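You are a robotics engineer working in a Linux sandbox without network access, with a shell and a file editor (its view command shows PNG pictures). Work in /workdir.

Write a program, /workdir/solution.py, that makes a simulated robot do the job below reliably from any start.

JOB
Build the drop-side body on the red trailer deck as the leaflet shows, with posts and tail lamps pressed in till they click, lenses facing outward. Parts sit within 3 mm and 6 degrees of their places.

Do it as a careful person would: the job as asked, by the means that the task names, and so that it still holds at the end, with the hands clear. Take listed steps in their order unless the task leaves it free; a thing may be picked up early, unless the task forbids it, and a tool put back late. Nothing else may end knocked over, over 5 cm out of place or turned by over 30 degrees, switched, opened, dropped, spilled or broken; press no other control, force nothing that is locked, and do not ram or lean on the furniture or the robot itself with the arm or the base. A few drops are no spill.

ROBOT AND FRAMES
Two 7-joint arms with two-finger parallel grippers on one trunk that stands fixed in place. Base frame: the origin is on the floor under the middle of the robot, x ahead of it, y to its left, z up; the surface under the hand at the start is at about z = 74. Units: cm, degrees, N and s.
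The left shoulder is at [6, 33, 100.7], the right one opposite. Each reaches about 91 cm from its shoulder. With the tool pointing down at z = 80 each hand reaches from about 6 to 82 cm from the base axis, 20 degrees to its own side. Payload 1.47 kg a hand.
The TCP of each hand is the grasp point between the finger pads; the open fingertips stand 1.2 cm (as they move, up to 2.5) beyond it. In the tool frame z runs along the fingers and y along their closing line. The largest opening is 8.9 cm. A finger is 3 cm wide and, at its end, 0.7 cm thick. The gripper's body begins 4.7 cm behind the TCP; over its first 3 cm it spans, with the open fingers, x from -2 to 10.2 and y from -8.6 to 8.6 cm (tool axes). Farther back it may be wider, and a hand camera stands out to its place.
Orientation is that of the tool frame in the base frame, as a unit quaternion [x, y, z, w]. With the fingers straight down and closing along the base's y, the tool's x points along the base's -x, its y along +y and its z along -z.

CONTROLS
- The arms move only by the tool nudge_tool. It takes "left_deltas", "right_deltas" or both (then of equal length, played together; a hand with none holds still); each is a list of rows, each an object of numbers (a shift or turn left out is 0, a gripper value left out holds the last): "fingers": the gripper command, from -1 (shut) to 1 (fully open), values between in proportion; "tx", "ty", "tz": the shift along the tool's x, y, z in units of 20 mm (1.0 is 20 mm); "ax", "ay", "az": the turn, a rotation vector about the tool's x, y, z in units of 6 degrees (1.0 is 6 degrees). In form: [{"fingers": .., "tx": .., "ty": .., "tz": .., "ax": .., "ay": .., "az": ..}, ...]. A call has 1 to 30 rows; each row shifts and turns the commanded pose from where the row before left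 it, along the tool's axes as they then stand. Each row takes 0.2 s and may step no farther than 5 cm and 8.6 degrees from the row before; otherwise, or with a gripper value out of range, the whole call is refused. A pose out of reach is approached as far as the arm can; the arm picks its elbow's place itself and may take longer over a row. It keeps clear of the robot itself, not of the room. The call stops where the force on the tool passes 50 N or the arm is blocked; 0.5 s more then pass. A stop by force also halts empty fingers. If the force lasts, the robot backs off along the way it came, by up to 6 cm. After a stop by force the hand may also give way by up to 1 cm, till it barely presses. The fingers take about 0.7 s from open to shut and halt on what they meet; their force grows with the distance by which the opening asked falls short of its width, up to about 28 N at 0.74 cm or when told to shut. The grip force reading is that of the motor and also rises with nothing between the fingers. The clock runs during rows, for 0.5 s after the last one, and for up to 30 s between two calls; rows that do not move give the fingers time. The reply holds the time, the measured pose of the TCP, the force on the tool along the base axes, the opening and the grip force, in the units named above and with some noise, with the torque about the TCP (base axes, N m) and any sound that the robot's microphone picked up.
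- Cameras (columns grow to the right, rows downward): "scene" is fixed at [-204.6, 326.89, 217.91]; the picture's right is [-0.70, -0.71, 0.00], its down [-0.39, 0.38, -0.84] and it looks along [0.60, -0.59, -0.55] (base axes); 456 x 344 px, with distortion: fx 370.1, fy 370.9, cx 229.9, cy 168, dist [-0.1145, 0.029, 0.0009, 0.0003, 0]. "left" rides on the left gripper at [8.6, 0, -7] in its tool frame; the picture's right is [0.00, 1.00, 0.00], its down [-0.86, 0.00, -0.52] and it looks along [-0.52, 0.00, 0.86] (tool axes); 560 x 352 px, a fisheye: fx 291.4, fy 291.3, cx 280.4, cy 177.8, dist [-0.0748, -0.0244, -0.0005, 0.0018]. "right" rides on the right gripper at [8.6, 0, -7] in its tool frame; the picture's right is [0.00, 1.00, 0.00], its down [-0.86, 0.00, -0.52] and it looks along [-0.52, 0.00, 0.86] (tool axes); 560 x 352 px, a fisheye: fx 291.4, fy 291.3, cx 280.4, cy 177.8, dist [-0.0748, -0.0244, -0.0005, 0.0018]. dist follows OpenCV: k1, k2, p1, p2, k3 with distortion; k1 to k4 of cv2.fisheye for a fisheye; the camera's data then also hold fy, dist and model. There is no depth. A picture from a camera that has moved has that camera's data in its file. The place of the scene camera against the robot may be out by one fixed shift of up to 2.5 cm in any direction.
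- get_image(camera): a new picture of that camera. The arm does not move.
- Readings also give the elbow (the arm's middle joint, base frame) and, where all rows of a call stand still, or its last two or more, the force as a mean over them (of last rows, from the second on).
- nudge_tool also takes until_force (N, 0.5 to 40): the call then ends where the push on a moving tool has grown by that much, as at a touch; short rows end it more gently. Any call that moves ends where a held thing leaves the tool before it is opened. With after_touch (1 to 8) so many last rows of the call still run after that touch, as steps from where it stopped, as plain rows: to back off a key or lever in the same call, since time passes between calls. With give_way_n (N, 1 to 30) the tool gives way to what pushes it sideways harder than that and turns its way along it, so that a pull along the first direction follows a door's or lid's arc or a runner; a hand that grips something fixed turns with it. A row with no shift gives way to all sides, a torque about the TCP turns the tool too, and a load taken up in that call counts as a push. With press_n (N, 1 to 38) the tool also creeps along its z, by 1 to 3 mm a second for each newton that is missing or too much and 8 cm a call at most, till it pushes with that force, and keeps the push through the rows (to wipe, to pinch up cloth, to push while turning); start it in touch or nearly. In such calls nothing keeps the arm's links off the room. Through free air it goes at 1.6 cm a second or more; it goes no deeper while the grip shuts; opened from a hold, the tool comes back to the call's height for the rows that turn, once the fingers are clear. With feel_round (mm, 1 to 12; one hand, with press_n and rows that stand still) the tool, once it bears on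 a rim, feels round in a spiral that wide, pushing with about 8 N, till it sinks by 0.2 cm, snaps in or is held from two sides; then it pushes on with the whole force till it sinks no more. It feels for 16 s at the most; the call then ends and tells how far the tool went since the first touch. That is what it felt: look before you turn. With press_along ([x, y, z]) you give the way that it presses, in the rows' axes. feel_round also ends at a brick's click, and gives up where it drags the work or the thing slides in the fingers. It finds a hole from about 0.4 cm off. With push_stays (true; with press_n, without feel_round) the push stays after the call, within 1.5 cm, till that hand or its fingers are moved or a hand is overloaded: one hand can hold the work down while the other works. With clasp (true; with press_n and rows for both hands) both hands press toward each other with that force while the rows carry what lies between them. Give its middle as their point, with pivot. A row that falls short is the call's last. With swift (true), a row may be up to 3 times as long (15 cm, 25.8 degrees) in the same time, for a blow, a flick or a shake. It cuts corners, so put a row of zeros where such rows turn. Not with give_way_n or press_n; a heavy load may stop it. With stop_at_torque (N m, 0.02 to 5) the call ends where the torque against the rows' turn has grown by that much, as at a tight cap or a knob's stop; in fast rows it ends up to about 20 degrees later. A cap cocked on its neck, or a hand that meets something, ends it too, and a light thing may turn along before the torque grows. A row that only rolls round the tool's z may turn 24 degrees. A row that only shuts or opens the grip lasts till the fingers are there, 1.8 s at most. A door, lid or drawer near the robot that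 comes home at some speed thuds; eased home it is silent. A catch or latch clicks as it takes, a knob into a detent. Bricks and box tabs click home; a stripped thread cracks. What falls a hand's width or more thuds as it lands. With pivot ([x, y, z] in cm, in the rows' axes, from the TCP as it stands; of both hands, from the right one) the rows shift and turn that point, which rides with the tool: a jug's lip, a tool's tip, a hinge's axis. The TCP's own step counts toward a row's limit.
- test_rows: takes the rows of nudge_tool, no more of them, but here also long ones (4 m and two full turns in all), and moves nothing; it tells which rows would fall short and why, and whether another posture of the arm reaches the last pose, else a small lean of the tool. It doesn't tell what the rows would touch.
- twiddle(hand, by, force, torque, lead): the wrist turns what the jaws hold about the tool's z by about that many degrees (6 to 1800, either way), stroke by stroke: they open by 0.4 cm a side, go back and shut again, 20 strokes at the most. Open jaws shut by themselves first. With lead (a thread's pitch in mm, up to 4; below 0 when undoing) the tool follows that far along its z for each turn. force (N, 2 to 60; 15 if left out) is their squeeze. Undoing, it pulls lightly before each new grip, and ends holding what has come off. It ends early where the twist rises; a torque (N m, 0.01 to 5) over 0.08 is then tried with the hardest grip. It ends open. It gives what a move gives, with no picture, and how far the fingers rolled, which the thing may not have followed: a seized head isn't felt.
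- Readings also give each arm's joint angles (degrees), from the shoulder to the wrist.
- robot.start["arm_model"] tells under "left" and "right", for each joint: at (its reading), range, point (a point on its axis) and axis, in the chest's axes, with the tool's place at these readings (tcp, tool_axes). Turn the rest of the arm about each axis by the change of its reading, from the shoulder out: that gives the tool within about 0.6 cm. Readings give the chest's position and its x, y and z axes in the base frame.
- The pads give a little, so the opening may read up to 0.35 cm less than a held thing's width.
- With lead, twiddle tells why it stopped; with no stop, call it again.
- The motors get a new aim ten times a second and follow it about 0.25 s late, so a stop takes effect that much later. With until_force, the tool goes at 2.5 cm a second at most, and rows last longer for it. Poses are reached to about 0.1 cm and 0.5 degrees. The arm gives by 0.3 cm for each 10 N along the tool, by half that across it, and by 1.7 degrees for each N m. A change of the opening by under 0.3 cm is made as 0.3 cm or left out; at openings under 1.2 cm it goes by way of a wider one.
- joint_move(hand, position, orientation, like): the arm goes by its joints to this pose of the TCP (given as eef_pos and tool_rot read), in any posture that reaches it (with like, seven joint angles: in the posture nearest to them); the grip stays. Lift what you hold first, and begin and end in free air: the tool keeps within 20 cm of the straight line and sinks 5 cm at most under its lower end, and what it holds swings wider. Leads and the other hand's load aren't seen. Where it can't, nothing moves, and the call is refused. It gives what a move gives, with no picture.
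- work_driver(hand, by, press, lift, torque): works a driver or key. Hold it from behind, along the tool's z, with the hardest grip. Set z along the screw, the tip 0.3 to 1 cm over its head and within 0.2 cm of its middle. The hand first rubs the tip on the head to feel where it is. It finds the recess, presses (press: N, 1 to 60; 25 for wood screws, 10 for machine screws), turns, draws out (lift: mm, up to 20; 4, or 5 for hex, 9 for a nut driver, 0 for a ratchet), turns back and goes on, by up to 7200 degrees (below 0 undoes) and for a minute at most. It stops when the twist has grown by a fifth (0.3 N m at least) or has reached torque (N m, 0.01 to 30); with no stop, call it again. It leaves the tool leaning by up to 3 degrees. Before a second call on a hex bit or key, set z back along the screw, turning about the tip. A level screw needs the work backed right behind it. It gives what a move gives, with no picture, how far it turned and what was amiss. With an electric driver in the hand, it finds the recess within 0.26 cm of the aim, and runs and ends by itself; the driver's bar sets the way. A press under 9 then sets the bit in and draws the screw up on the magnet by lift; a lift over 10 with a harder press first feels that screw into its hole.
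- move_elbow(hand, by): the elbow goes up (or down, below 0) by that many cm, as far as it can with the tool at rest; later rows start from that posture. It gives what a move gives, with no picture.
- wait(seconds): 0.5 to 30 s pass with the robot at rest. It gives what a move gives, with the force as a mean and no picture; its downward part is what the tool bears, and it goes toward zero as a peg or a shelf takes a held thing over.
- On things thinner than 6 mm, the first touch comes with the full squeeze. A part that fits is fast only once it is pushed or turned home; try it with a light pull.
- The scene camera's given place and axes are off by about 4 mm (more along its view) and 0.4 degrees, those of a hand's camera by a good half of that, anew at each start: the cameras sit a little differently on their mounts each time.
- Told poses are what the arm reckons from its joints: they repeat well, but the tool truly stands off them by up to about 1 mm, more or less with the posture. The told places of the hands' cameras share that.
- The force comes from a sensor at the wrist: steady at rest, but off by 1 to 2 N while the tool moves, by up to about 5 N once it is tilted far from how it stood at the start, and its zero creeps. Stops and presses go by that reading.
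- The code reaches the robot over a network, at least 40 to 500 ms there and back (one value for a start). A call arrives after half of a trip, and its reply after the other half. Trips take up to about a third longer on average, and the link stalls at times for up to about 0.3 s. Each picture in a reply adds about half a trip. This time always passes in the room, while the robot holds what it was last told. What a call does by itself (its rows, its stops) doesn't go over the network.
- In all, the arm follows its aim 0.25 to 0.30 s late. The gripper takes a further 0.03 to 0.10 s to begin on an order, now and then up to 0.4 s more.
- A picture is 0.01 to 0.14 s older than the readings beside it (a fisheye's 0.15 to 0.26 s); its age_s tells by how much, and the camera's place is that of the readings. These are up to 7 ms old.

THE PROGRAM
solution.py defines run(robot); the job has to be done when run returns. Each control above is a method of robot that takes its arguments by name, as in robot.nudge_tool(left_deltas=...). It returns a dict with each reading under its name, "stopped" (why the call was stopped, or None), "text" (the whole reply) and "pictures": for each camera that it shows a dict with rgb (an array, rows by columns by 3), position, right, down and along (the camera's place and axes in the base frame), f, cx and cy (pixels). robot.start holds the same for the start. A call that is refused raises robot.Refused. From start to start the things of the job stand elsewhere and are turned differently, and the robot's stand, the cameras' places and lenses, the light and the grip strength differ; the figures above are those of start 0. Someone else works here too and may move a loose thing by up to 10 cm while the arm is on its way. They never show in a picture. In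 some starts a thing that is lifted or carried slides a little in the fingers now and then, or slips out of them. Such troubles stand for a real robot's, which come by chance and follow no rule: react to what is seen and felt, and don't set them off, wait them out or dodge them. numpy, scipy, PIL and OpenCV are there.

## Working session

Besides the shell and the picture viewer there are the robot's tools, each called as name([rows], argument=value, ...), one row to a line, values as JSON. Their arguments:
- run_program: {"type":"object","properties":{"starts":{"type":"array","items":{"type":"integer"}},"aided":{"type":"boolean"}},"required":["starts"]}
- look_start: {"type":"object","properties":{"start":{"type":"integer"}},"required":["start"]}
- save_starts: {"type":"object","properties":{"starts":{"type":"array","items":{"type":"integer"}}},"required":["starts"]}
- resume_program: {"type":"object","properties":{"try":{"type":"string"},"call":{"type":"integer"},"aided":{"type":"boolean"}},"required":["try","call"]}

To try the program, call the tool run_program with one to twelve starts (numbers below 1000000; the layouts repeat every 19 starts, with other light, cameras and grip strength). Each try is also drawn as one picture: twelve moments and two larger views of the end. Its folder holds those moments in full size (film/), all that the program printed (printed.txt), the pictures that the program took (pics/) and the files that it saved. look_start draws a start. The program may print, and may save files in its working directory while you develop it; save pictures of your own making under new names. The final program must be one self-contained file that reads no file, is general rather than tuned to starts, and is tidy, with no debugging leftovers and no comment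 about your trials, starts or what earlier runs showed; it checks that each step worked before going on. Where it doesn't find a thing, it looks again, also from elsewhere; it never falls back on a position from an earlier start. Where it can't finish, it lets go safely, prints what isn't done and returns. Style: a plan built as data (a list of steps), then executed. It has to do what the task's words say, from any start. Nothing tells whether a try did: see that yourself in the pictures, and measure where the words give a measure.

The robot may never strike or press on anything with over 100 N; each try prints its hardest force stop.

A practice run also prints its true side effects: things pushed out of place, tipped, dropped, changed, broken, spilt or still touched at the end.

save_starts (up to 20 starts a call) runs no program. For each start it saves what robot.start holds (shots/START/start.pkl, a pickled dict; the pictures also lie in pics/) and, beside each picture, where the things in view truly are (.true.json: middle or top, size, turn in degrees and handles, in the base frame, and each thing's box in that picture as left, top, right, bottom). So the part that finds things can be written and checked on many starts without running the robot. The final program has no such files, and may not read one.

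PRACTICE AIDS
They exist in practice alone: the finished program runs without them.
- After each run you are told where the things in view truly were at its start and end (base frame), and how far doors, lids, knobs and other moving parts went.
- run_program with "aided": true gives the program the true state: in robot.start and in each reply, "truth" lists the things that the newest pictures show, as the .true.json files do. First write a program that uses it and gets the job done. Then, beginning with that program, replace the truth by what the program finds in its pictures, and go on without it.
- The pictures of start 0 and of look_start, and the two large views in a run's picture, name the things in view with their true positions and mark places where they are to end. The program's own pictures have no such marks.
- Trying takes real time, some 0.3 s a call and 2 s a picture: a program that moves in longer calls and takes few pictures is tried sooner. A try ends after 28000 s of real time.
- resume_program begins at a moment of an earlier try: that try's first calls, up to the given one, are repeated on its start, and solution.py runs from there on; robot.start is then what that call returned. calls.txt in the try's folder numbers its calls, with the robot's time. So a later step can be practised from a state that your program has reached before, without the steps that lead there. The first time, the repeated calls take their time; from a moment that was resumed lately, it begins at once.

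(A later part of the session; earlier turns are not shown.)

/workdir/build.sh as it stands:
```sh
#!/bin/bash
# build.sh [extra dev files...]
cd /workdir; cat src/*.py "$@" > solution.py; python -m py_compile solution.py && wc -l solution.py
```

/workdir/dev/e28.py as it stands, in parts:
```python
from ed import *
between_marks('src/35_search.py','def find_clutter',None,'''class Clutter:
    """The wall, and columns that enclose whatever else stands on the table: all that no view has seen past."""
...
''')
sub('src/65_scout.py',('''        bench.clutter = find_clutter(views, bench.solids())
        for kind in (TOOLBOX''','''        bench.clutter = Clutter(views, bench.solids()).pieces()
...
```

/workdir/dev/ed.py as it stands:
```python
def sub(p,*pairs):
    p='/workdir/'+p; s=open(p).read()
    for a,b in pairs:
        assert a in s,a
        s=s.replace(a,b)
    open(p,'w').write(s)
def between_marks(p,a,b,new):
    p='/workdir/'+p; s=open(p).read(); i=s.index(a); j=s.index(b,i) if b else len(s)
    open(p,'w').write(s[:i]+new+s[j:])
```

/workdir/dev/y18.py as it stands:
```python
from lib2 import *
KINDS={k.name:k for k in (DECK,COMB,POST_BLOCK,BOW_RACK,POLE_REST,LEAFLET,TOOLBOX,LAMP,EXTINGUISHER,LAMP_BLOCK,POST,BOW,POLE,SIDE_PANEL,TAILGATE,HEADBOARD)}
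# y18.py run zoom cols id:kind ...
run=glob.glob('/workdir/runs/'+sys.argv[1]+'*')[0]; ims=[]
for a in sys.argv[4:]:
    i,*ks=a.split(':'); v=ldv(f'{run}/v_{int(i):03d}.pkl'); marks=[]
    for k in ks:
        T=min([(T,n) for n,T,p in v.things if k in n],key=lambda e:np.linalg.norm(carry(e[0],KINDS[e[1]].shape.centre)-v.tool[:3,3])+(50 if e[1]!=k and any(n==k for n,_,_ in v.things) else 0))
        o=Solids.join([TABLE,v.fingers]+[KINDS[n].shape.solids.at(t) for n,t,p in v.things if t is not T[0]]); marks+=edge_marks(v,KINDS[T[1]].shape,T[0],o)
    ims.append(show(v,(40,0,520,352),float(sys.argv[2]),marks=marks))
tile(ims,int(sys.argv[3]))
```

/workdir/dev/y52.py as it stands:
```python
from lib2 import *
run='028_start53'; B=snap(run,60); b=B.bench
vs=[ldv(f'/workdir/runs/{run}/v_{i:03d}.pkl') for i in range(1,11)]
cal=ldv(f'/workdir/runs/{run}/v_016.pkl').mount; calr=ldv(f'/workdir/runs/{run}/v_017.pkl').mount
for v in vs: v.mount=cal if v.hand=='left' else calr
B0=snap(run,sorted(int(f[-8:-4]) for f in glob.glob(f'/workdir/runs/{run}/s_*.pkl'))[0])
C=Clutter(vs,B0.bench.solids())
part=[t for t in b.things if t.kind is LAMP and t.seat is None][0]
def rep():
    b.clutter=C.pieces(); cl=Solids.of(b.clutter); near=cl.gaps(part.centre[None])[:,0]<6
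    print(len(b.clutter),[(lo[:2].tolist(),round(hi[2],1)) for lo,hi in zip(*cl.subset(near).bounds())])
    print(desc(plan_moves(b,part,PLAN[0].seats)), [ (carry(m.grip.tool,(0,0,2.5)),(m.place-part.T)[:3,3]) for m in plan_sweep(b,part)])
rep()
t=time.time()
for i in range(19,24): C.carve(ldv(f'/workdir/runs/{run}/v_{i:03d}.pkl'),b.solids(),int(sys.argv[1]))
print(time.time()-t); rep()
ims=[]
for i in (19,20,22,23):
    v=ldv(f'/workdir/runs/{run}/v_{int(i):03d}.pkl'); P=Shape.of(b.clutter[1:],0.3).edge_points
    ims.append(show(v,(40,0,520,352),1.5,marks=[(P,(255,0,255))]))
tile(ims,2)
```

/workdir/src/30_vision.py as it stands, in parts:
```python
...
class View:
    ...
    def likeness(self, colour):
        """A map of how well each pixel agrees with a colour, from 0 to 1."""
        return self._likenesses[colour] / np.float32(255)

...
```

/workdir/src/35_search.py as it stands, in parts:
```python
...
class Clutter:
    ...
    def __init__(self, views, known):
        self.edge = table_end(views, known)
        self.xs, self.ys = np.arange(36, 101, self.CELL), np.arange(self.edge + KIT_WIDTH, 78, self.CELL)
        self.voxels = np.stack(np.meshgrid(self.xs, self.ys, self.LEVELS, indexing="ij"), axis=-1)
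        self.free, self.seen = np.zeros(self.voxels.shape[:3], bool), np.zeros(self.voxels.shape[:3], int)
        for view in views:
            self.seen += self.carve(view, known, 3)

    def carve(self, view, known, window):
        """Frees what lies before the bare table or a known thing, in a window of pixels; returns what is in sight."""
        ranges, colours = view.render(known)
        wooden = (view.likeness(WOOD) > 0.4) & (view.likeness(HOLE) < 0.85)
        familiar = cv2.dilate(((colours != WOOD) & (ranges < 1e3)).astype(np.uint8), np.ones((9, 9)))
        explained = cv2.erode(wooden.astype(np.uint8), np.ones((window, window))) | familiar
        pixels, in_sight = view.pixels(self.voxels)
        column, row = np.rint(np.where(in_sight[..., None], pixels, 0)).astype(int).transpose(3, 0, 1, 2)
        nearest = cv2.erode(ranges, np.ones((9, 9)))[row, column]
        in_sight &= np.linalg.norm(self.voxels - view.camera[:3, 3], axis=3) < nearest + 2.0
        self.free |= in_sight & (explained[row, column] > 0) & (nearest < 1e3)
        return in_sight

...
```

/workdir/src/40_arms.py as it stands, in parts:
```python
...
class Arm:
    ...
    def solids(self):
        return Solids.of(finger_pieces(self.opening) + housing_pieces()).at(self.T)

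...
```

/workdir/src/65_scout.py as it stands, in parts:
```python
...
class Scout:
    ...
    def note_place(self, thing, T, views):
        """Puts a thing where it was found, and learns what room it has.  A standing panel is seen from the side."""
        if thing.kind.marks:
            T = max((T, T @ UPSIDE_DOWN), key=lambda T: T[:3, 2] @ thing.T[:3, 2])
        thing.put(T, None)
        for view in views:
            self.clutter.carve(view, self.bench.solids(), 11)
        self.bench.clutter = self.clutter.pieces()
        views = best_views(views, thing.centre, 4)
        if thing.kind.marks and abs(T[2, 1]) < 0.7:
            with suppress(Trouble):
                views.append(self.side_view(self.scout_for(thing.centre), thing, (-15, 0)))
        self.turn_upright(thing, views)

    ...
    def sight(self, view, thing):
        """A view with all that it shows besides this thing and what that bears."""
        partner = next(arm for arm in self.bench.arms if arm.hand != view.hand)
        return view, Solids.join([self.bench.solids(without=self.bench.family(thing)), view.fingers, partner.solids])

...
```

View /workdir/v/a.png

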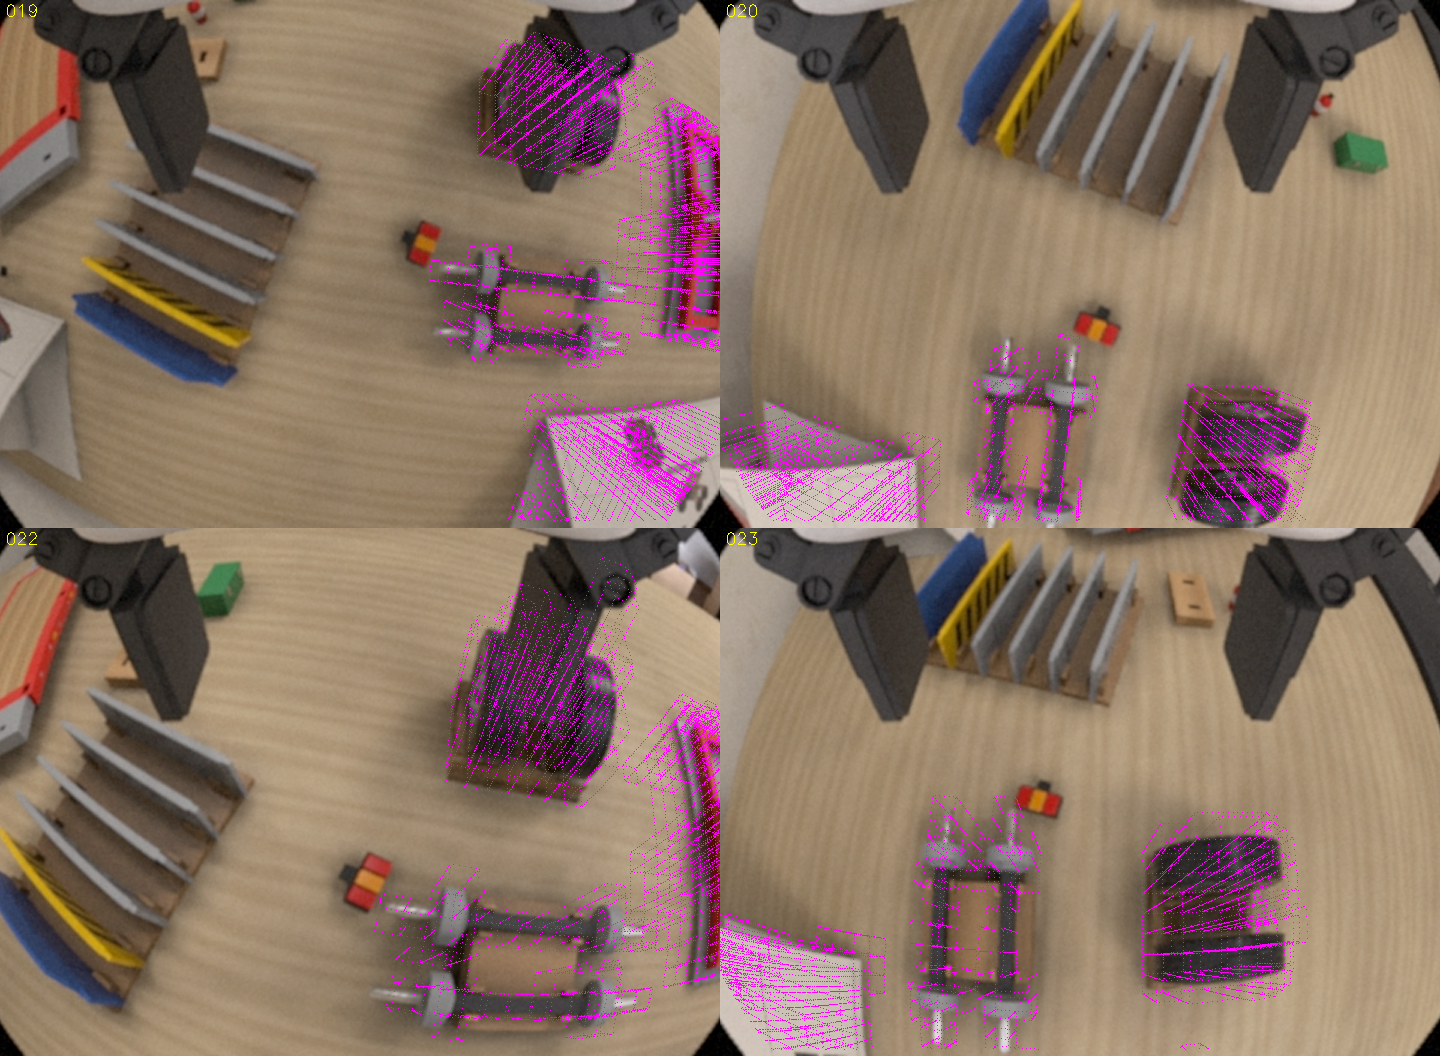

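```bash
cd /workdir/dev && cat > e29.py <<'EOF'
from ed import *
sub('src/35_search.py',('''            self.seen += self.carve(view, known, 3)

    def carve(self, view, known, window):
        """Frees what lies before the bare table or a known thing, in a window of pixels; returns what is in sight."""
''','''            self.seen += self.carve(view, known, wary=False)

    def carve(self, view, known, wary=True):
        """Frees what lies before the bare table and, unless wary, before known things.  Returns what is in sight."""
'''),('''        wooden = (view.likeness(WOOD) > 0.4) & (view.likeness(HOLE) < 0.85)
        familiar = cv2.dilate(((colours != WOOD) & (ranges < 1e3)).astype(np.uint8), np.ones((9, 9)))
        explained = cv2.erode(wooden.astype(np.uint8), np.ones((window, window))) | familiar
''','''        wooden = ((view.likeness(WOOD) > 0.4) & (view.likeness(HOLE) < 0.85)).astype(np.uint8)
        explained = cv2.erode(wooden, np.ones((11, 11) if wary else (3, 3)))
        if not wary:
            explained |= cv2.dilate(((colours != WOOD) & (ranges < 1e3)).astype(np.uint8), np.ones((9, 9)))
'''))
sub('src/65_scout.py',("self.bench.solids(), 11)","self.bench.solids())"))
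EOF
python e29.py; sed -i 's/,int(sys.argv\[1\]))/)/' y52.py; OMP_NUM_THREADS=1 python y52.py; cd ..; ./build.sh dev/trace.py; ls dev/*.txt; grep -n -B3 -A12 "stopped in row.*50\|force on the tool passed\|passed" runs/028_start52/log.txt | cut -c1-200 | head -50
```

```text
215 [([69.75, 46.35000000000025], np.float64(79.8)), ([71.25, 46.35000000000025], np.float64(85.8)), ([68.25, 47.85000000000025], np.float64(81.8)), ([69.75, 47.85000000000025], np.float64(79.8)), ([71.25, 47.85000000000025], np.float64(83.8)), ([72.75, 47.85000000000025], np.float64(81.8)), ([68.25, 49.35000000000025], np.float64(79.8)), ([69.75, 49.35000000000025], np.float64(77.8)), ([68.25, 50.85000000000025], np.float64(75.8))]
 [(array([ 1.02, -0.44,  0.69]), array([ 2.5 , -4.33,  0.  ]))]
0.24140334129333496
184 [([69.75, 46.35000000000025], np.float64(77.8)), ([69.75, 47.85000000000025], np.float64(77.8)), ([72.75, 47.85000000000025], np.float64(81.8)), ([68.25, 49.35000000000025], np.float64(79.8)), ([69.75, 49.35000000000025], np.float64(77.8)), ([68.25, 50.85000000000025], np.float64(75.8))]
tL0-oL49-tR56-sR15 [(array([ 0.9 , -0.36,  0.69]), array([-4.33, -2.5 ,  0.  ]))]
2603 solution.py
dev/resume.txt
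309-   #217 t472 r slide u5 [53.97 -15.74 85.00] e [-0.01 0.12 1.80] 0.4 F [ 0.  1. -0.] w1.60 stopped in row 7 (right): UF 
310-   #218 t477 r slide p8 [53.82 -15.70 83.98] e [-0.16 0.16 -1.02] 0.8 F [1. 1. 1.] w1.60 stopped in row 4 (right): it sank and bears again, or is held from two sides; cp is now the measured one 
311-  inserted True [-0.16 0.16 0.18]
312:   #219 t482 r slide u26 [53.96 -15.50 81.73] e [0.14 0.20 1.75] 0.4 F [0. 1. 1.] w1.60 stopped in row 24 (right): the force on the tool passed its limit at 50 N (the readings are from after the s
313-   #220 t484 r fing3.2 [53.96 -15.50 81.72] e [0.00 0.00 -0.01] 0.0 F [ 1.  1. -0.] w3.25  
314-   #221 t486 r slide [51.88 -15.47 89.69] e [-0.04 0.04 -0.04] 0.1 F [ 0.  1. -0.] w3.25  
315-== resume at 221
316-TAKE post right lean 0 at [71.66 -27.18 76.02] real 717
317-   #222 t487 r slide [51.85 -15.49 90.28] e [-0.07 0.02 -0.07] 0.1 F [0. 1. 0.] w3.25  
318-   #223 t489 r swing [69.64 -27.15 90.36] e [-0.02 0.03 0.03] 0.4 F [0. 1. 0.] w3.25  
319-   #224 t490 r slide u7 [69.62 -27.17 89.24] e [-0.04 0.01 -0.03] 0.5 F [0. 1. 0.] w3.25  
320-   #225 look r 046
321-  fit post block [0.13 0.04 0.01 -0.00 -0.01 0.40] 0.56 310
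322-  fit post [0.03 0.13 -0.00 0.00 -0.25 -0.83] 0.79 66
323-   #226 t495 r slide u7 [71.67 -27.06 81.20] e [-0.01 0.01 -0.08] 0.2 F [ 1.  1. -0.] w3.25  
324-   #227 t496 r fing0.0 [71.67 -27.07 81.32] e [-0.01 -0.00 0.04] 0.2 F [1. 1. 0.] w1.60  
```

run_program(starts=[53,60,61,54,56,57,58,59])

```text
start 53: the program ran to its end; ended at 891 s after 426 calls; force stops 0; side effects: none; picture: runs/032_start53/film.png
truly, at the start (base frame, cm): trailer deck middle [48.5, -2.6, 76.3], turned 26.0 degrees; side panel middle [62.4, 29.7, 77.1], turned -107.0 degrees; side panel middle [65.6, 28.8, 77.1], turned -107.0 degrees; side panel middle [68.7, 27.9, 77.1], turned -107.0 degrees; side panel middle [71.9, 26.9, 77.1], turned -107.0 degrees; striped tailgate middle [75.0, 26.0, 77.1], turned -107.0 degrees; headboard middle [78.2, 25.0, 78.2], turned -107.0 degrees; roof bow middle [50.5, -38.7, 79.0], turned -57.0 degrees; roof bow middle [53.9, -36.6, 79.0], turned -57.0 degrees; roof bow middle [57.2, -34.4, 79.0], turned -57.0 degrees; ridge pole middle [75.8, -12.9, 77.4], turned -90.0 degrees; model toolbox middle [44.1, 26.8, 75.5], turned -85.0 degrees; model fire extinguisher middle [49.0, 22.9, 76.1], turned 91.0 degrees; body post middle [73.1, -37.8, 78.5], turned -92.0 degrees; body post middle [77.9, -37.9, 78.5], turned -92.0 degrees; body post middle [72.9, -42.6, 78.5], turned -92.0 degrees
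truly, at the end (base frame, cm): trailer deck middle [48.5, -2.6, 76.3], turned 26.0 degrees; side panel middle [45.3, -13.0, 80.9], turned -154.0 degrees; side panel middle [38.3, 1.3, 80.9], turned 26.0 degrees; side panel middle [59.7, -6.1, 80.9], turned 26.0 degrees; side panel middle [52.7, 8.3, 80.9], turned -154.0 degrees; striped tailgate middle [63.4, 4.6, 80.9], turned 116.0 degrees; headboard middle [34.6, -9.4, 82.0], turned -64.0 degrees; roof bow middle [34.5, -9.3, 87.8], turned 116.0 degrees; roof bow middle [49.0, -2.3, 87.8], turned -64.0 degrees; roof bow middle [63.4, 4.6, 87.8], turned -64.0 degrees; ridge pole middle [48.9, -2.3, 91.2], turned 26.0 degrees; model toolbox middle [32.1, -13.2, 79.3], turned 26.0 degrees; model fire extinguisher middle [29.0, -7.0, 79.9], turned -95.0 degrees; body post middle [52.5, -9.5, 81.1], turned -154.0 degrees; body post middle [59.9, 11.8, 81.1], turned -65.0 degrees; body post middle [31.1, -2.1, 81.1], turned -64.0 degrees
Trying again: the tail lamp had to be pulled into the open

start 60: the program ran to its end; ended at 871 s after 430 calls; force stops 0; side effects: none; picture: runs/032_start60/film.png
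truly, at the start (base frame, cm): trailer deck middle [44.8, -4.8, 76.3], turned 88.0 degrees; side panel middle [59.8, 20.6, 77.1], turned -91.0 degrees; side panel middle [63.1, 20.5, 77.1], turned -91.0 degrees; side panel middle [66.4, 20.4, 77.1], turned -91.0 degrees; side panel middle [69.7, 20.4, 77.1], turned -91.0 degrees; striped tailgate middle [73.0, 20.3, 77.1], turned -91.0 degrees; headboard middle [76.3, 20.2, 78.2], turned -91.0 degrees; roof bow middle [48.6, -45.3, 79.0], turned -69.0 degrees; roof bow middle [52.3, -43.8, 79.0], turned -69.0 degrees; roof bow middle [56.0, -42.3, 79.0], turned -69.0 degrees; ridge pole middle [74.5, -10.6, 77.4], turned -94.0 degrees; model toolbox middle [53.8, 32.2, 75.5], turned -103.0 degrees; model fire extinguisher middle [67.1, 37.3, 76.1], turned -157.0 degrees; body post middle [74.6, -34.6, 78.5], turned -119.0 degrees; body post middle [78.8, -37.0, 78.5], turned -119.0 degrees; body post middle [72.2, -38.9, 78.5], turned -119.0 degrees
truly, at the end (base frame, cm): trailer deck middle [44.8, -4.8, 76.3], turned 88.0 degrees; side panel middle [52.5, -12.7, 80.9], turned -92.0 degrees; side panel middle [53.1, 3.4, 80.9], turned 88.0 degrees; side panel middle [37.1, 4.0, 80.9], turned 88.0 degrees; side panel middle [36.5, -12.1, 80.9], turned -92.0 degrees; striped tailgate middle [45.4, 11.7, 80.9], turned -2.0 degrees; headboard middle [44.3, -20.4, 82.0], turned 178.0 degrees; roof bow middle [44.3, -20.3, 87.8], turned -2.0 degrees; roof bow middle [44.9, -4.3, 87.8], turned 178.0 degrees; roof bow middle [45.5, 11.7, 87.8], turned 178.0 degrees; ridge pole middle [44.9, -4.3, 91.2], turned 88.0 degrees; model toolbox middle [46.5, -24.4, 79.3], turned -92.0 degrees; model fire extinguisher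 middle [39.5, -24.1, 79.9], turned -79.0 degrees; body post middle [36.8, -4.0, 81.1], turned -2.0 degrees; body post middle [53.4, 11.4, 81.1], turned -92.0 degrees; body post middle [52.8, -4.6, 81.1], turned -92.0 degrees
Trying again: the headboard slipped out of the fingers

start 61: the program ran to its end; ended at 1071 s after 491 calls; force stops 0; side effects: none; picture: runs/032_start61/film.png
truly, at the start (base frame, cm): trailer deck middle [62.8, -0.1, 76.3], turned -91.0 degrees; side panel middle [69.2, 38.6, 77.1], turned -117.0 degrees; side panel middle [72.1, 37.0, 77.1], turned -117.0 degrees; side panel middle [75.0, 35.5, 77.1], turned -117.0 degrees; side panel middle [78.0, 34.0, 77.1], turned -117.0 degrees; striped tailgate middle [80.9, 32.5, 77.1], turned -117.0 degrees; headboard middle [83.8, 31.0, 78.2], turned -117.0 degrees; roof bow middle [46.4, -34.2, 79.0], turned -96.0 degrees; roof bow middle [50.4, -34.6, 79.0], turned -96.0 degrees; roof bow middle [54.3, -35.0, 79.0], turned -96.0 degrees; ridge pole middle [77.7, -6.9, 77.4], turned -91.0 degrees; model toolbox middle [47.9, 22.5, 75.5], turned 21.0 degrees; model fire extinguisher middle [67.2, 48.1, 76.1], turned 35.0 degrees; body post middle [70.6, -33.8, 78.5], turned -84.0 degrees; body post middle [75.3, -33.3, 78.5], turned -84.0 degrees; body post middle [71.1, -38.6, 78.5], turned -84.0 degrees
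truly, at the end (base frame, cm): trailer deck middle [62.6, -0.1, 76.3], turned -90.0 degrees; side panel middle [54.6, 7.5, 80.9], turned 90.0 degrees; side panel middle [54.6, -8.5, 80.9], turned -90.0 degrees; side panel middle [70.6, 7.5, 80.9], turned 90.0 degrees; side panel middle [70.6, -8.5, 80.9], turned 90.0 degrees; striped tailgate middle [62.6, -16.6, 80.9], turned 180.0 degrees; headboard middle [62.5, 15.4, 82.0], turned 180.0 degrees; roof bow middle [62.6, -0.6, 87.8], turned 0.0 degrees; roof bow middle [62.6, -16.6, 87.8], turned 180.0 degrees; roof bow middle [62.7, 15.4, 87.8], turned 0.0 degrees; ridge pole middle [62.7, -0.6, 91.2], turned -90.0 degrees; model toolbox middle [60.1, 19.4, 79.3], turned 89.0 degrees; model fire extinguisher middle [67.1, 19.4, 79.9], turned -164.0 degrees; body post middle [54.6, -0.6, 81.1], turned 90.0 degrees; body post middle [54.6, -16.6, 81.1], turned -90.0 degrees; body post middle [70.6, -16.6, 81.1], turned 180.0 degrees
Trying again: the fire extinguisher slipped out of the fingers
Trying again: the post slipped out of the fingers

start 54: the program ran to its end; ended at 1101 s after 449 calls; force stops 0; side effects: none; picture: runs/032_start54/film.png
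truly, at the start (base frame, cm): trailer deck middle [47.7, -7.0, 76.3], turned 43.0 degrees; side panel middle [61.3, 28.0, 77.1], turned -93.0 degrees; side panel middle [64.6, 27.9, 77.1], turned -93.0 degrees; side panel middle [67.9, 27.7, 77.1], turned -93.0 degrees; side panel middle [71.2, 27.5, 77.1], turned -93.0 degrees; striped tailgate middle [74.5, 27.3, 77.1], turned -93.0 degrees; headboard middle [77.7, 27.2, 78.2], turned -93.0 degrees; roof bow middle [46.1, -41.0, 79.0], turned -106.0 degrees; roof bow middle [50.0, -42.0, 79.0], turned -106.0 degrees; roof bow middle [53.8, -43.1, 79.0], turned -106.0 degrees; ridge pole middle [75.9, -11.7, 77.4], turned -93.0 degrees; model toolbox middle [52.2, 43.8, 75.5], turned 90.0 degrees; model fire extinguisher middle [74.1, 41.4, 76.1], turned -172.0 degrees; body post middle [66.7, -37.4, 78.5], turned -88.0 degrees; body post middle [71.5, -37.2, 78.5], turned -88.0 degrees; body post middle [66.9, -42.2, 78.5], turned -88.0 degrees
truly, at the end (base frame, cm): trailer deck middle [47.5, -6.7, 76.3], turned 44.0 degrees; side panel middle [47.7, -17.7, 80.9], turned 44.0 degrees; side panel middle [36.6, -6.1, 80.9], turned -136.0 degrees; side panel middle [59.2, -6.6, 80.9], turned -136.0 degrees; side panel middle [48.1, 5.0, 80.9], turned -136.0 degrees; striped tailgate middle [59.5, 4.8, 80.9], turned -46.0 degrees; headboard middle [36.4, -17.5, 82.0], turned 134.0 degrees; roof bow middle [36.4, -17.5, 87.8], turned 134.0 degrees; roof bow middle [48.0, -6.4, 87.8], turned -46.0 degrees; roof bow middle [59.5, 4.8, 87.8], turned -46.0 degrees; ridge pole middle [47.9, -6.3, 91.2], turned -136.0 degrees; model toolbox middle [35.2, -22.0, 79.3], turned -136.0 degrees; model fire extinguisher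 middle [30.4, -17.0, 79.9], turned -158.0 degrees; body post middle [41.9, -23.2, 81.1], turned -46.0 degrees; body post middle [65.0, -1.0, 81.1], turned -136.0 degrees; body post middle [53.4, -12.1, 81.1], turned -46.0 degrees
Trying again: the headboard slipped out of the fingers

start 56: the program ran to its end; ended at 967 s after 456 calls; force stops 0; side effects: none; picture: runs/032_start56/film.png
truly, at the start (base frame, cm): trailer deck middle [54.0, -14.6, 76.3], turned -15.0 degrees; side panel middle [66.8, 26.0, 77.1], turned -87.0 degrees; side panel middle [70.1, 26.2, 77.1], turned -87.0 degrees; side panel middle [73.4, 26.4, 77.1], turned -87.0 degrees; side panel middle [76.6, 26.6, 77.1], turned -87.0 degrees; striped tailgate middle [79.9, 26.8, 77.1], turned -87.0 degrees; headboard middle [83.2, 27.0, 78.2], turned -87.0 degrees; roof bow middle [52.4, -40.4, 79.0], turned -97.0 degrees; roof bow middle [56.3, -40.9, 79.0], turned -97.0 degrees; roof bow middle [60.3, -41.4, 79.0], turned -97.0 degrees; ridge pole middle [81.6, -12.4, 77.4], turned -88.0 degrees; model toolbox middle [39.7, 31.8, 75.5], turned 179.0 degrees; model fire extinguisher middle [55.7, 36.8, 76.1], turned -148.0 degrees; body post middle [73.3, -39.7, 78.5], turned -101.0 degrees; body post middle [78.0, -40.6, 78.5], turned -101.0 degrees; body post middle [72.4, -44.4, 78.5], turned -101.0 degrees
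truly, at the end (base frame, cm): trailer deck middle [54.0, -14.6, 76.3], turned -15.0 degrees; side panel middle [44.7, -20.4, 80.9], turned -15.0 degrees; side panel middle [48.7, -4.9, 80.9], turned 165.0 degrees; side panel middle [64.3, -8.9, 80.9], turned -15.0 degrees; side panel middle [60.2, -24.5, 80.9], turned -15.0 degrees; striped tailgate middle [70.0, -18.8, 80.9], turned -105.0 degrees; headboard middle [38.9, -10.7, 82.0], turned 75.0 degrees; roof bow middle [39.0, -10.6, 87.8], turned -105.0 degrees; roof bow middle [54.5, -14.7, 87.8], turned 75.0 degrees; roof bow middle [70.0, -18.7, 87.8], turned 75.0 degrees; ridge pole middle [54.6, -14.7, 91.2], turned 165.0 degrees; model toolbox middle [34.4, -12.1, 79.3], turned 165.0 degrees; model fire extinguisher middle [36.2, -5.3, 79.9], turned 138.0 degrees; body post middle [56.5, -6.9, 81.1], turned -105.0 degrees; body post middle [67.9, -26.5, 81.1], turned 165.0 degrees; body post middle [52.4, -22.4, 81.1], turned -15.0 degrees

start 57: the program ran to its end; ended at 1444 s after 630 calls; force stops 0; side effects: none; picture: runs/032_start57/film.png
truly, at the start (base frame, cm): trailer deck middle [62.3, -5.4, 76.3], turned -91.0 degrees; side panel middle [65.9, 35.2, 77.1], turned -117.0 degrees; side panel middle [68.8, 33.7, 77.1], turned -117.0 degrees; side panel middle [71.8, 32.2, 77.1], turned -117.0 degrees; side panel middle [74.7, 30.7, 77.1], turned -117.0 degrees; striped tailgate middle [77.6, 29.1, 77.1], turned -117.0 degrees; headboard middle [80.5, 27.6, 78.2], turned -117.0 degrees; roof bow middle [43.6, -37.4, 79.0], turned -127.0 degrees; roof bow middle [46.9, -39.7, 79.0], turned -127.0 degrees; roof bow middle [50.1, -42.1, 79.0], turned -127.0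 degrees; ridge pole middle [75.6, -11.0, 77.4], turned -88.0 degrees; model toolbox middle [48.6, 38.8, 75.5], turned -99.0 degrees; model fire extinguisher middle [35.7, 36.0, 76.1], turned -87.0 degrees; body post middle [68.5, -44.4, 78.5], turned -98.0 degrees; body post middle [67.9, -49.2, 78.5], turned -98.0 degrees; body post middle [72.6, -49.9, 78.5], turned -98.0 degrees
truly, at the end (base frame, cm): trailer deck middle [62.3, -5.4, 76.3], turned -91.0 degrees; side panel middle [54.3, 2.3, 80.9], turned 89.0 degrees; side panel middle [54.1, -13.7, 80.9], turned 89.0 degrees; side panel middle [70.3, 2.0, 80.9], turned 89.0 degrees; side panel middle [70.1, -14.0, 80.9], turned 89.0 degrees; striped tailgate middle [62.0, -21.9, 80.9], turned 179.0 degrees; headboard middle [62.4, 10.1, 82.0], turned 179.0 degrees; roof bow middle [62.3, -5.9, 87.8], turned -1.0 degrees; roof bow middle [62.0, -21.9, 87.8], turned 179.0 degrees; roof bow middle [62.5, 10.2, 87.8], turned 180.0 degrees; ridge pole middle [62.3, -5.9, 91.2], turned -91.0 degrees; model toolbox middle [60.1, 14.1, 79.3], turned -91.0 degrees; model fire extinguisher middle [67.0, 14.1, 79.9], turned 32.0 degrees; body post middle [54.1, -21.8, 81.1], turned -1.0 degrees; body post middle [70.5, 10.0, 81.1], turned -1.0 degrees; body post middle [54.3, -5.8, 81.1], turned -1.0 degrees
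Trying again: the fire extinguisher was not where it had been
Trying again: the fire extinguisher was not where it had been
Trying again: the side panel slipped out of the fingers
Trying again: the side panel was not where it had been
Trying again: the side panel lies otherwise than it seemed
Trying again: the fingers missed the side panel
Trying again: the side panel lies otherwise than it seemed
Trying again: the side panel had to be pulled into the open
Trying again: the side panel lies otherwise than it seemed
Trying again: the panel comb was not where it had been

start 58: the program ran to its end; ended at 920 s after 412 calls; force stops 0; side effects: none; picture: runs/032_start58/film.png
truly, at the start (base frame, cm): trailer deck middle [59.1, -11.0, 76.3], turned -90.0 degrees; side panel middle [61.2, 22.8, 77.1], turned -90.0 degrees; side panel middle [64.5, 22.8, 77.1], turned -90.0 degrees; side panel middle [67.8, 22.8, 77.1], turned -90.0 degrees; side panel middle [71.1, 22.8, 77.1], turned -90.0 degrees; striped tailgate middle [74.4, 22.8, 77.1], turned -90.0 degrees; headboard middle [77.7, 22.8, 78.2], turned -90.0 degrees; roof bow middle [45.7, -48.7, 79.0], turned -83.0 degrees; roof bow middle [49.7, -48.2, 79.0], turned -83.0 degrees; roof bow middle [53.7, -47.8, 79.0], turned -83.0 degrees; ridge pole middle [76.1, -16.1, 77.4], turned -99.0 degrees; model toolbox middle [34.5, 5.1, 75.5], turned 94.0 degrees; model fire extinguisher middle [74.3, 6.8, 76.1], turned 143.0 degrees; body post middle [68.8, -43.4, 78.5], turned -106.0 degrees; body post middle [73.4, -44.7, 78.5], turned -106.0 degrees; body post middle [67.5, -48.0, 78.5], turned -106.0 degrees
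truly, at the end (base frame, cm): trailer deck middle [59.1, -11.0, 76.3], turned -90.0 degrees; side panel middle [51.1, -3.5, 80.9], turned 90.0 degrees; side panel middle [51.2, -19.6, 80.9], turned 90.0 degrees; side panel middle [67.2, -3.6, 80.9], turned 90.0 degrees; side panel middle [67.2, -19.6, 80.9], turned -90.0 degrees; striped tailgate middle [59.3, -27.5, 80.9], turned 0.0 degrees; headboard middle [59.1, 4.4, 82.0], turned 0.0 degrees; roof bow middle [59.1, 4.5, 87.8], turned 0.0 degrees; roof bow middle [59.2, -11.5, 87.8], turned 0.0 degrees; roof bow middle [59.3, -27.5, 87.8], turned 0.0 degrees; ridge pole middle [59.2, -11.5, 91.2], turned -90.0 degrees; model toolbox middle [56.6, 8.5, 79.3], turned -89.0 degrees; model fire extinguisher middle [63.6, 8.5, 79.9], turned -156.0 degrees; body post middle [67.1, 4.5, 81.1], turned -180.0 degrees; body post middle [51.1, -11.6, 81.1], turned -90.0 degrees; body post middle [67.2, -27.5, 81.1], turned -90.0 degrees

start 59: the program ran to its end; ended at 925 s after 442 calls; force stops 0; side effects: none; picture: runs/032_start59/film.png
truly, at the start (base frame, cm): trailer deck middle [48.4, -2.0, 76.3], turned 153.0 degrees; side panel middle [64.3, 37.7, 77.1], turned -95.0 degrees; side panel middle [67.5, 37.5, 77.1], turned -95.0 degrees; side panel middle [70.8, 37.2, 77.1], turned -95.0 degrees; side panel middle [74.1, 36.9, 77.1], turned -95.0 degrees; striped tailgate middle [77.4, 36.7, 77.1], turned -95.0 degrees; headboard middle [80.7, 36.4, 78.2], turned -95.0 degrees; roof bow middle [39.6, -34.2, 79.0], turned -94.0 degrees; roof bow middle [43.6, -34.4, 79.0], turned -94.0 degrees; roof bow middle [47.6, -34.7, 79.0], turned -94.0 degrees; ridge pole middle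 [77.3, -2.0, 77.4], turned -93.0 degrees; model toolbox middle [46.5, 33.9, 75.5], turned 178.0 degrees; model fire extinguisher middle [62.7, 20.1, 76.1], turned 91.0 degrees; body post middle [73.5, -33.5, 78.5], turned -117.0 degrees; body post middle [77.8, -35.7, 78.5], turned -117.0 degrees; body post middle [71.3, -37.8, 78.5], turned -117.0 degrees
truly, at the end (base frame, cm): trailer deck middle [48.4, -2.0, 76.3], turned 153.0 degrees; side panel middle [58.7, 1.7, 80.9], turned 153.0 degrees; side panel middle [51.4, -12.6, 80.9], turned 153.0 degrees; side panel middle [44.6, 9.0, 80.9], turned 153.0 degrees; side panel middle [37.2, -5.1, 80.9], turned 153.0 degrees; striped tailgate middle [33.7, 5.6, 80.9], turned 62.0 degrees; headboard middle [62.1, -9.2, 82.0], turned 63.0 degrees; roof bow middle [62.2, -9.2, 87.8], turned 62.0 degrees; roof bow middle [48.0, -1.8, 87.8], turned -117.0 degrees; roof bow middle [33.8, 5.7, 87.8], turned -117.0 degrees; ridge pole middle [47.9, -1.8, 91.2], turned 152.0 degrees; model toolbox middle [66.9, -8.7, 79.3], turned 153.0 degrees; model fire extinguisher middle [63.6, -15.0, 79.9], turned -17.0 degrees; body post middle [44.3, -8.8, 81.1], turned 153.0 degrees; body post middle [30.1, -1.5, 81.1], turned 63.0 degrees; body post middle [58.5, -16.2, 81.1], turned -117.0 degrees
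Trying again: the fire extinguisher was not where it had been
```

```bash
cd /workdir; ls runs/032_start57 | grep -v "^[sv]_"; ls runs/032_start57/film; for r in runs/032*; do echo $r $(grep -c -i "snap\|click" $r/log.txt) $(tail -1 $r/log.txt); done; grep -n "TROUBLE\|FIND\|FOUND\|^TAKE side\|^SEAT side\|^SWEEP\|^DRAG\|^OFFER side\|^REST\|look" runs/032_start57/log.txt | sed -n '/TAKE side/,$p' | cut -c1-130 | awk '/look/{printf "%s ",$NF; next}{print}' | head -70
```

```text
calls.txt
film
film.png
log.txt
pics
printed.txt
solution.py
00_0s.png
01_42s.png
02_113s.png
03_164s.png
04_234s.png
05_333s.png
06_515s.png
07_712s.png
08_879s.png
09_1036s.png
10_1275s.png
11_1444s.png
runs/032_start53 8 END real 1068 cpu 67 mem 383
runs/032_start54 8 END real 1368 cpu 57 mem 290
runs/032_start56 8 END real 1270 cpu 68 mem 289
runs/032_start57 8 END real 1782 cpu 146 mem 395
runs/032_start58 8 END real 1179 cpu 58 mem 316
runs/032_start59 8 END real 1145 cpu 69 mem 327
runs/032_start60 8 END real 1127 cpu 65 mem 345
runs/032_start61 8 END real 1363 cpu 83 mem 338
473:TAKE side panel left lean 0 at [65.54 39.08 74.73] real 892
075 484:SEAT side panel left lean 0 at [54.39 2.42 78.65] real 908
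076 077 078 512:TAKE side panel left lean 0 at [68.43 37.67 74.71] real 962
079 521:SEAT side panel left lean 0 at [53.96 -13.82 78.53] real 980
080 081 539:TAKE side panel left lean 15 at [71.38 36.09 74.68] real 1014
082 548:SEAT side panel left lean 15 at [70.29 1.90 78.53] real 1026
083 084 565:TAKE side panel left lean 45 at [74.25 34.48 74.66] real 1050
085 574:SEAT side panel left lean 45 at [69.96 -13.99 78.52] real 1067
575:  TROUBLE the side panel slipped out of the fingers
578:  FIND AGAIN side panel
086 087 088 089 090 594:  FOUND [74.54 30.91 75.54] up [0.11 0.99 0.04] NoneType truth None
596:TAKE side panel left lean 7 at [76.57 29.84 75.45] real 1104
091 603:  TROUBLE the side panel was not where it had been
605:  FIND AGAIN side panel
092 093 094 095 096 622:  FOUND [74.55 30.89 75.73] up [0.11 0.99 -0.03] NoneType truth None
624:TAKE side panel left lean 14 at [76.58 29.82 75.79] real 1159
097 631:  TROUBLE the side panel lies otherwise than it seemed
633:TAKE side panel left lean 6 at [75.84 28.38 75.67] real 1173
098 641:  TROUBLE the fingers missed the side panel
643:TAKE side panel left lean 14 at [75.92 28.45 75.67] real 1187
099 647:  TROUBLE the side panel lies otherwise than it seemed
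649:SWEEP side panel left lean 0 at [71.53 29.84 75.80] real 1193
655:  TROUBLE the side panel had to be pulled into the open
657:  FIND AGAIN side panel
100 101 102 103 104 671:  FOUND [69.52 30.91 76.56] up [0.00 1.00 -0.07] NoneType truth None
673:TAKE side panel left lean 4 at [71.73 30.28 76.71] real 1250
105 680:  TROUBLE the side panel lies otherwise than it seemed
682:TAKE side panel left lean 4 at [71.71 30.17 76.31] real 1265
106 689:OFFER side panel left lean 44 at [43.14 1.82 82.68] real 1275
107 695:TAKE side panel right lean 46 at [43.14 1.82 82.68] real 1288
108 706:SEAT side panel right lean 0 at [69.96 -13.99 78.52] real 1306
109 110 111 112 740:  TROUBLE the panel comb was not where it had been
742:  FIND AGAIN panel comb
113 114 115 752:  FOUND [72.90 35.11 75.10] up [0.00 0.00 1.00] NoneType truth None
116 117 118 119 120 121 122 123 819:DRAG panel comb left lean 0 at [72.68 31.17 73.99] real 1517
124 125 126 127 128 129 130 131 132 133 134 135 136 137 138 
```

View /workdir/runs/032_start57/film.png

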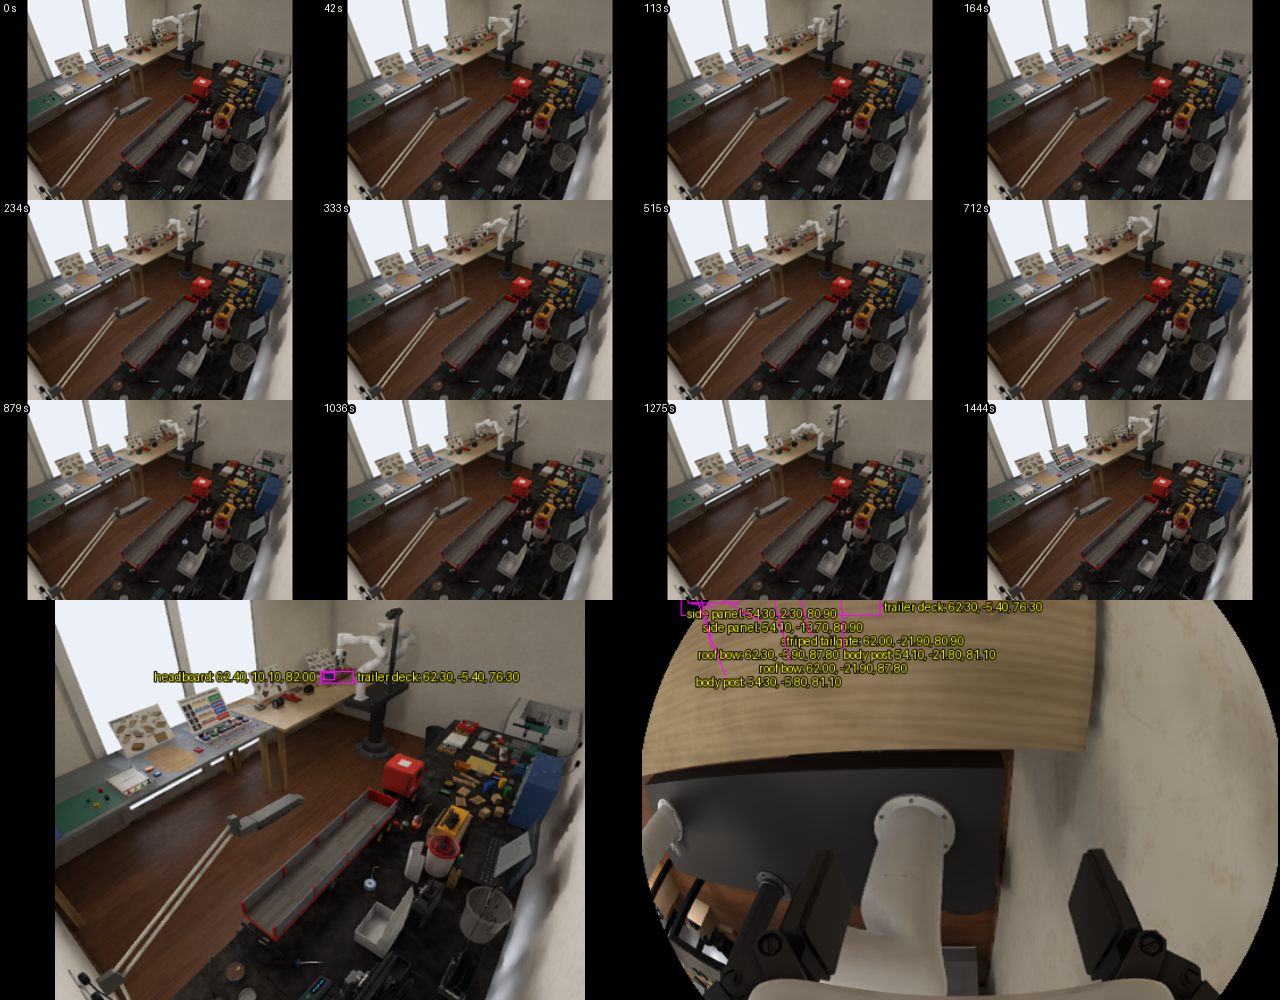

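```bash
cd /workdir/dev && OMP_NUM_THREADS=1 python y18.py 032_start57 1.1 3 89 90 91:"side panel" 97:"side panel" 98:"side panel" 99:"side panel" 103 105:"side panel" 106:"side panel"; cd ..; sed -n 574,690p runs/032_start57/log.txt | grep "fit\|search\|fing0\|UF" | cut -c1-150
```

```text
  search 0.57 0.56 0.54 [74.4 30.7 75.7]
  search 0.51 0.41 0.35 [74.5 30.9 75.5]
  fit side panel [0.18 0.33 0.00 -0.00 0.00 -0.16] 0.48 67
  search 0.52 0.52 0.48 [74.5 30.9 75.8]
  search 0.49 0.45 0.30 [74.5 30.9 75.7]
  fit side panel [0.25 0.41 0.00 -0.00 0.00 -0.14] 0.48 62
  fit side panel [0.09 0.09 0.00 0.00 -0.00 -0.55] 0.42 76
   #437 t1010 l fing0.0 [72.00 25.93 77.47] e [-0.03 -0.08 0.03] 0.3 F [-1. -2.  1.] w0.80  
  fit side panel [-0.10 -0.28 -0.00 -0.00 0.00 -0.35] 0.09 81
   #442 t1020 l fing0.0 [69.57 24.89 85.41] e [-0.01 -0.02 -0.01] 0.3 F [-1. -0.  0.] w0.00  
   #444 t1029 l slide u2.5 [72.19 31.20 79.08] e [-0.02 0.07 1.74] 0.3 F [-1.  0.  2.] w0.00 stopped in row 23 (left): UF 
  search 0.78 0.78 0.46 [69.5 31.  76.3]
  search 0.70 0.70 0.28 [69.5 30.9 76.6]
  fit side panel [-0.09 -0.15 -0.00 -0.00 0.00 -0.57] 0.60 95
  fit side panel [-0.00 0.07 -0.02 0.00 0.00 -0.34] 0.99 98
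   #466 t1087 l fing0.0 [70.76 34.46 78.67] e [0.08 -0.00 0.09] 0.2 F [-1. -0.  0.] w4.64  
```

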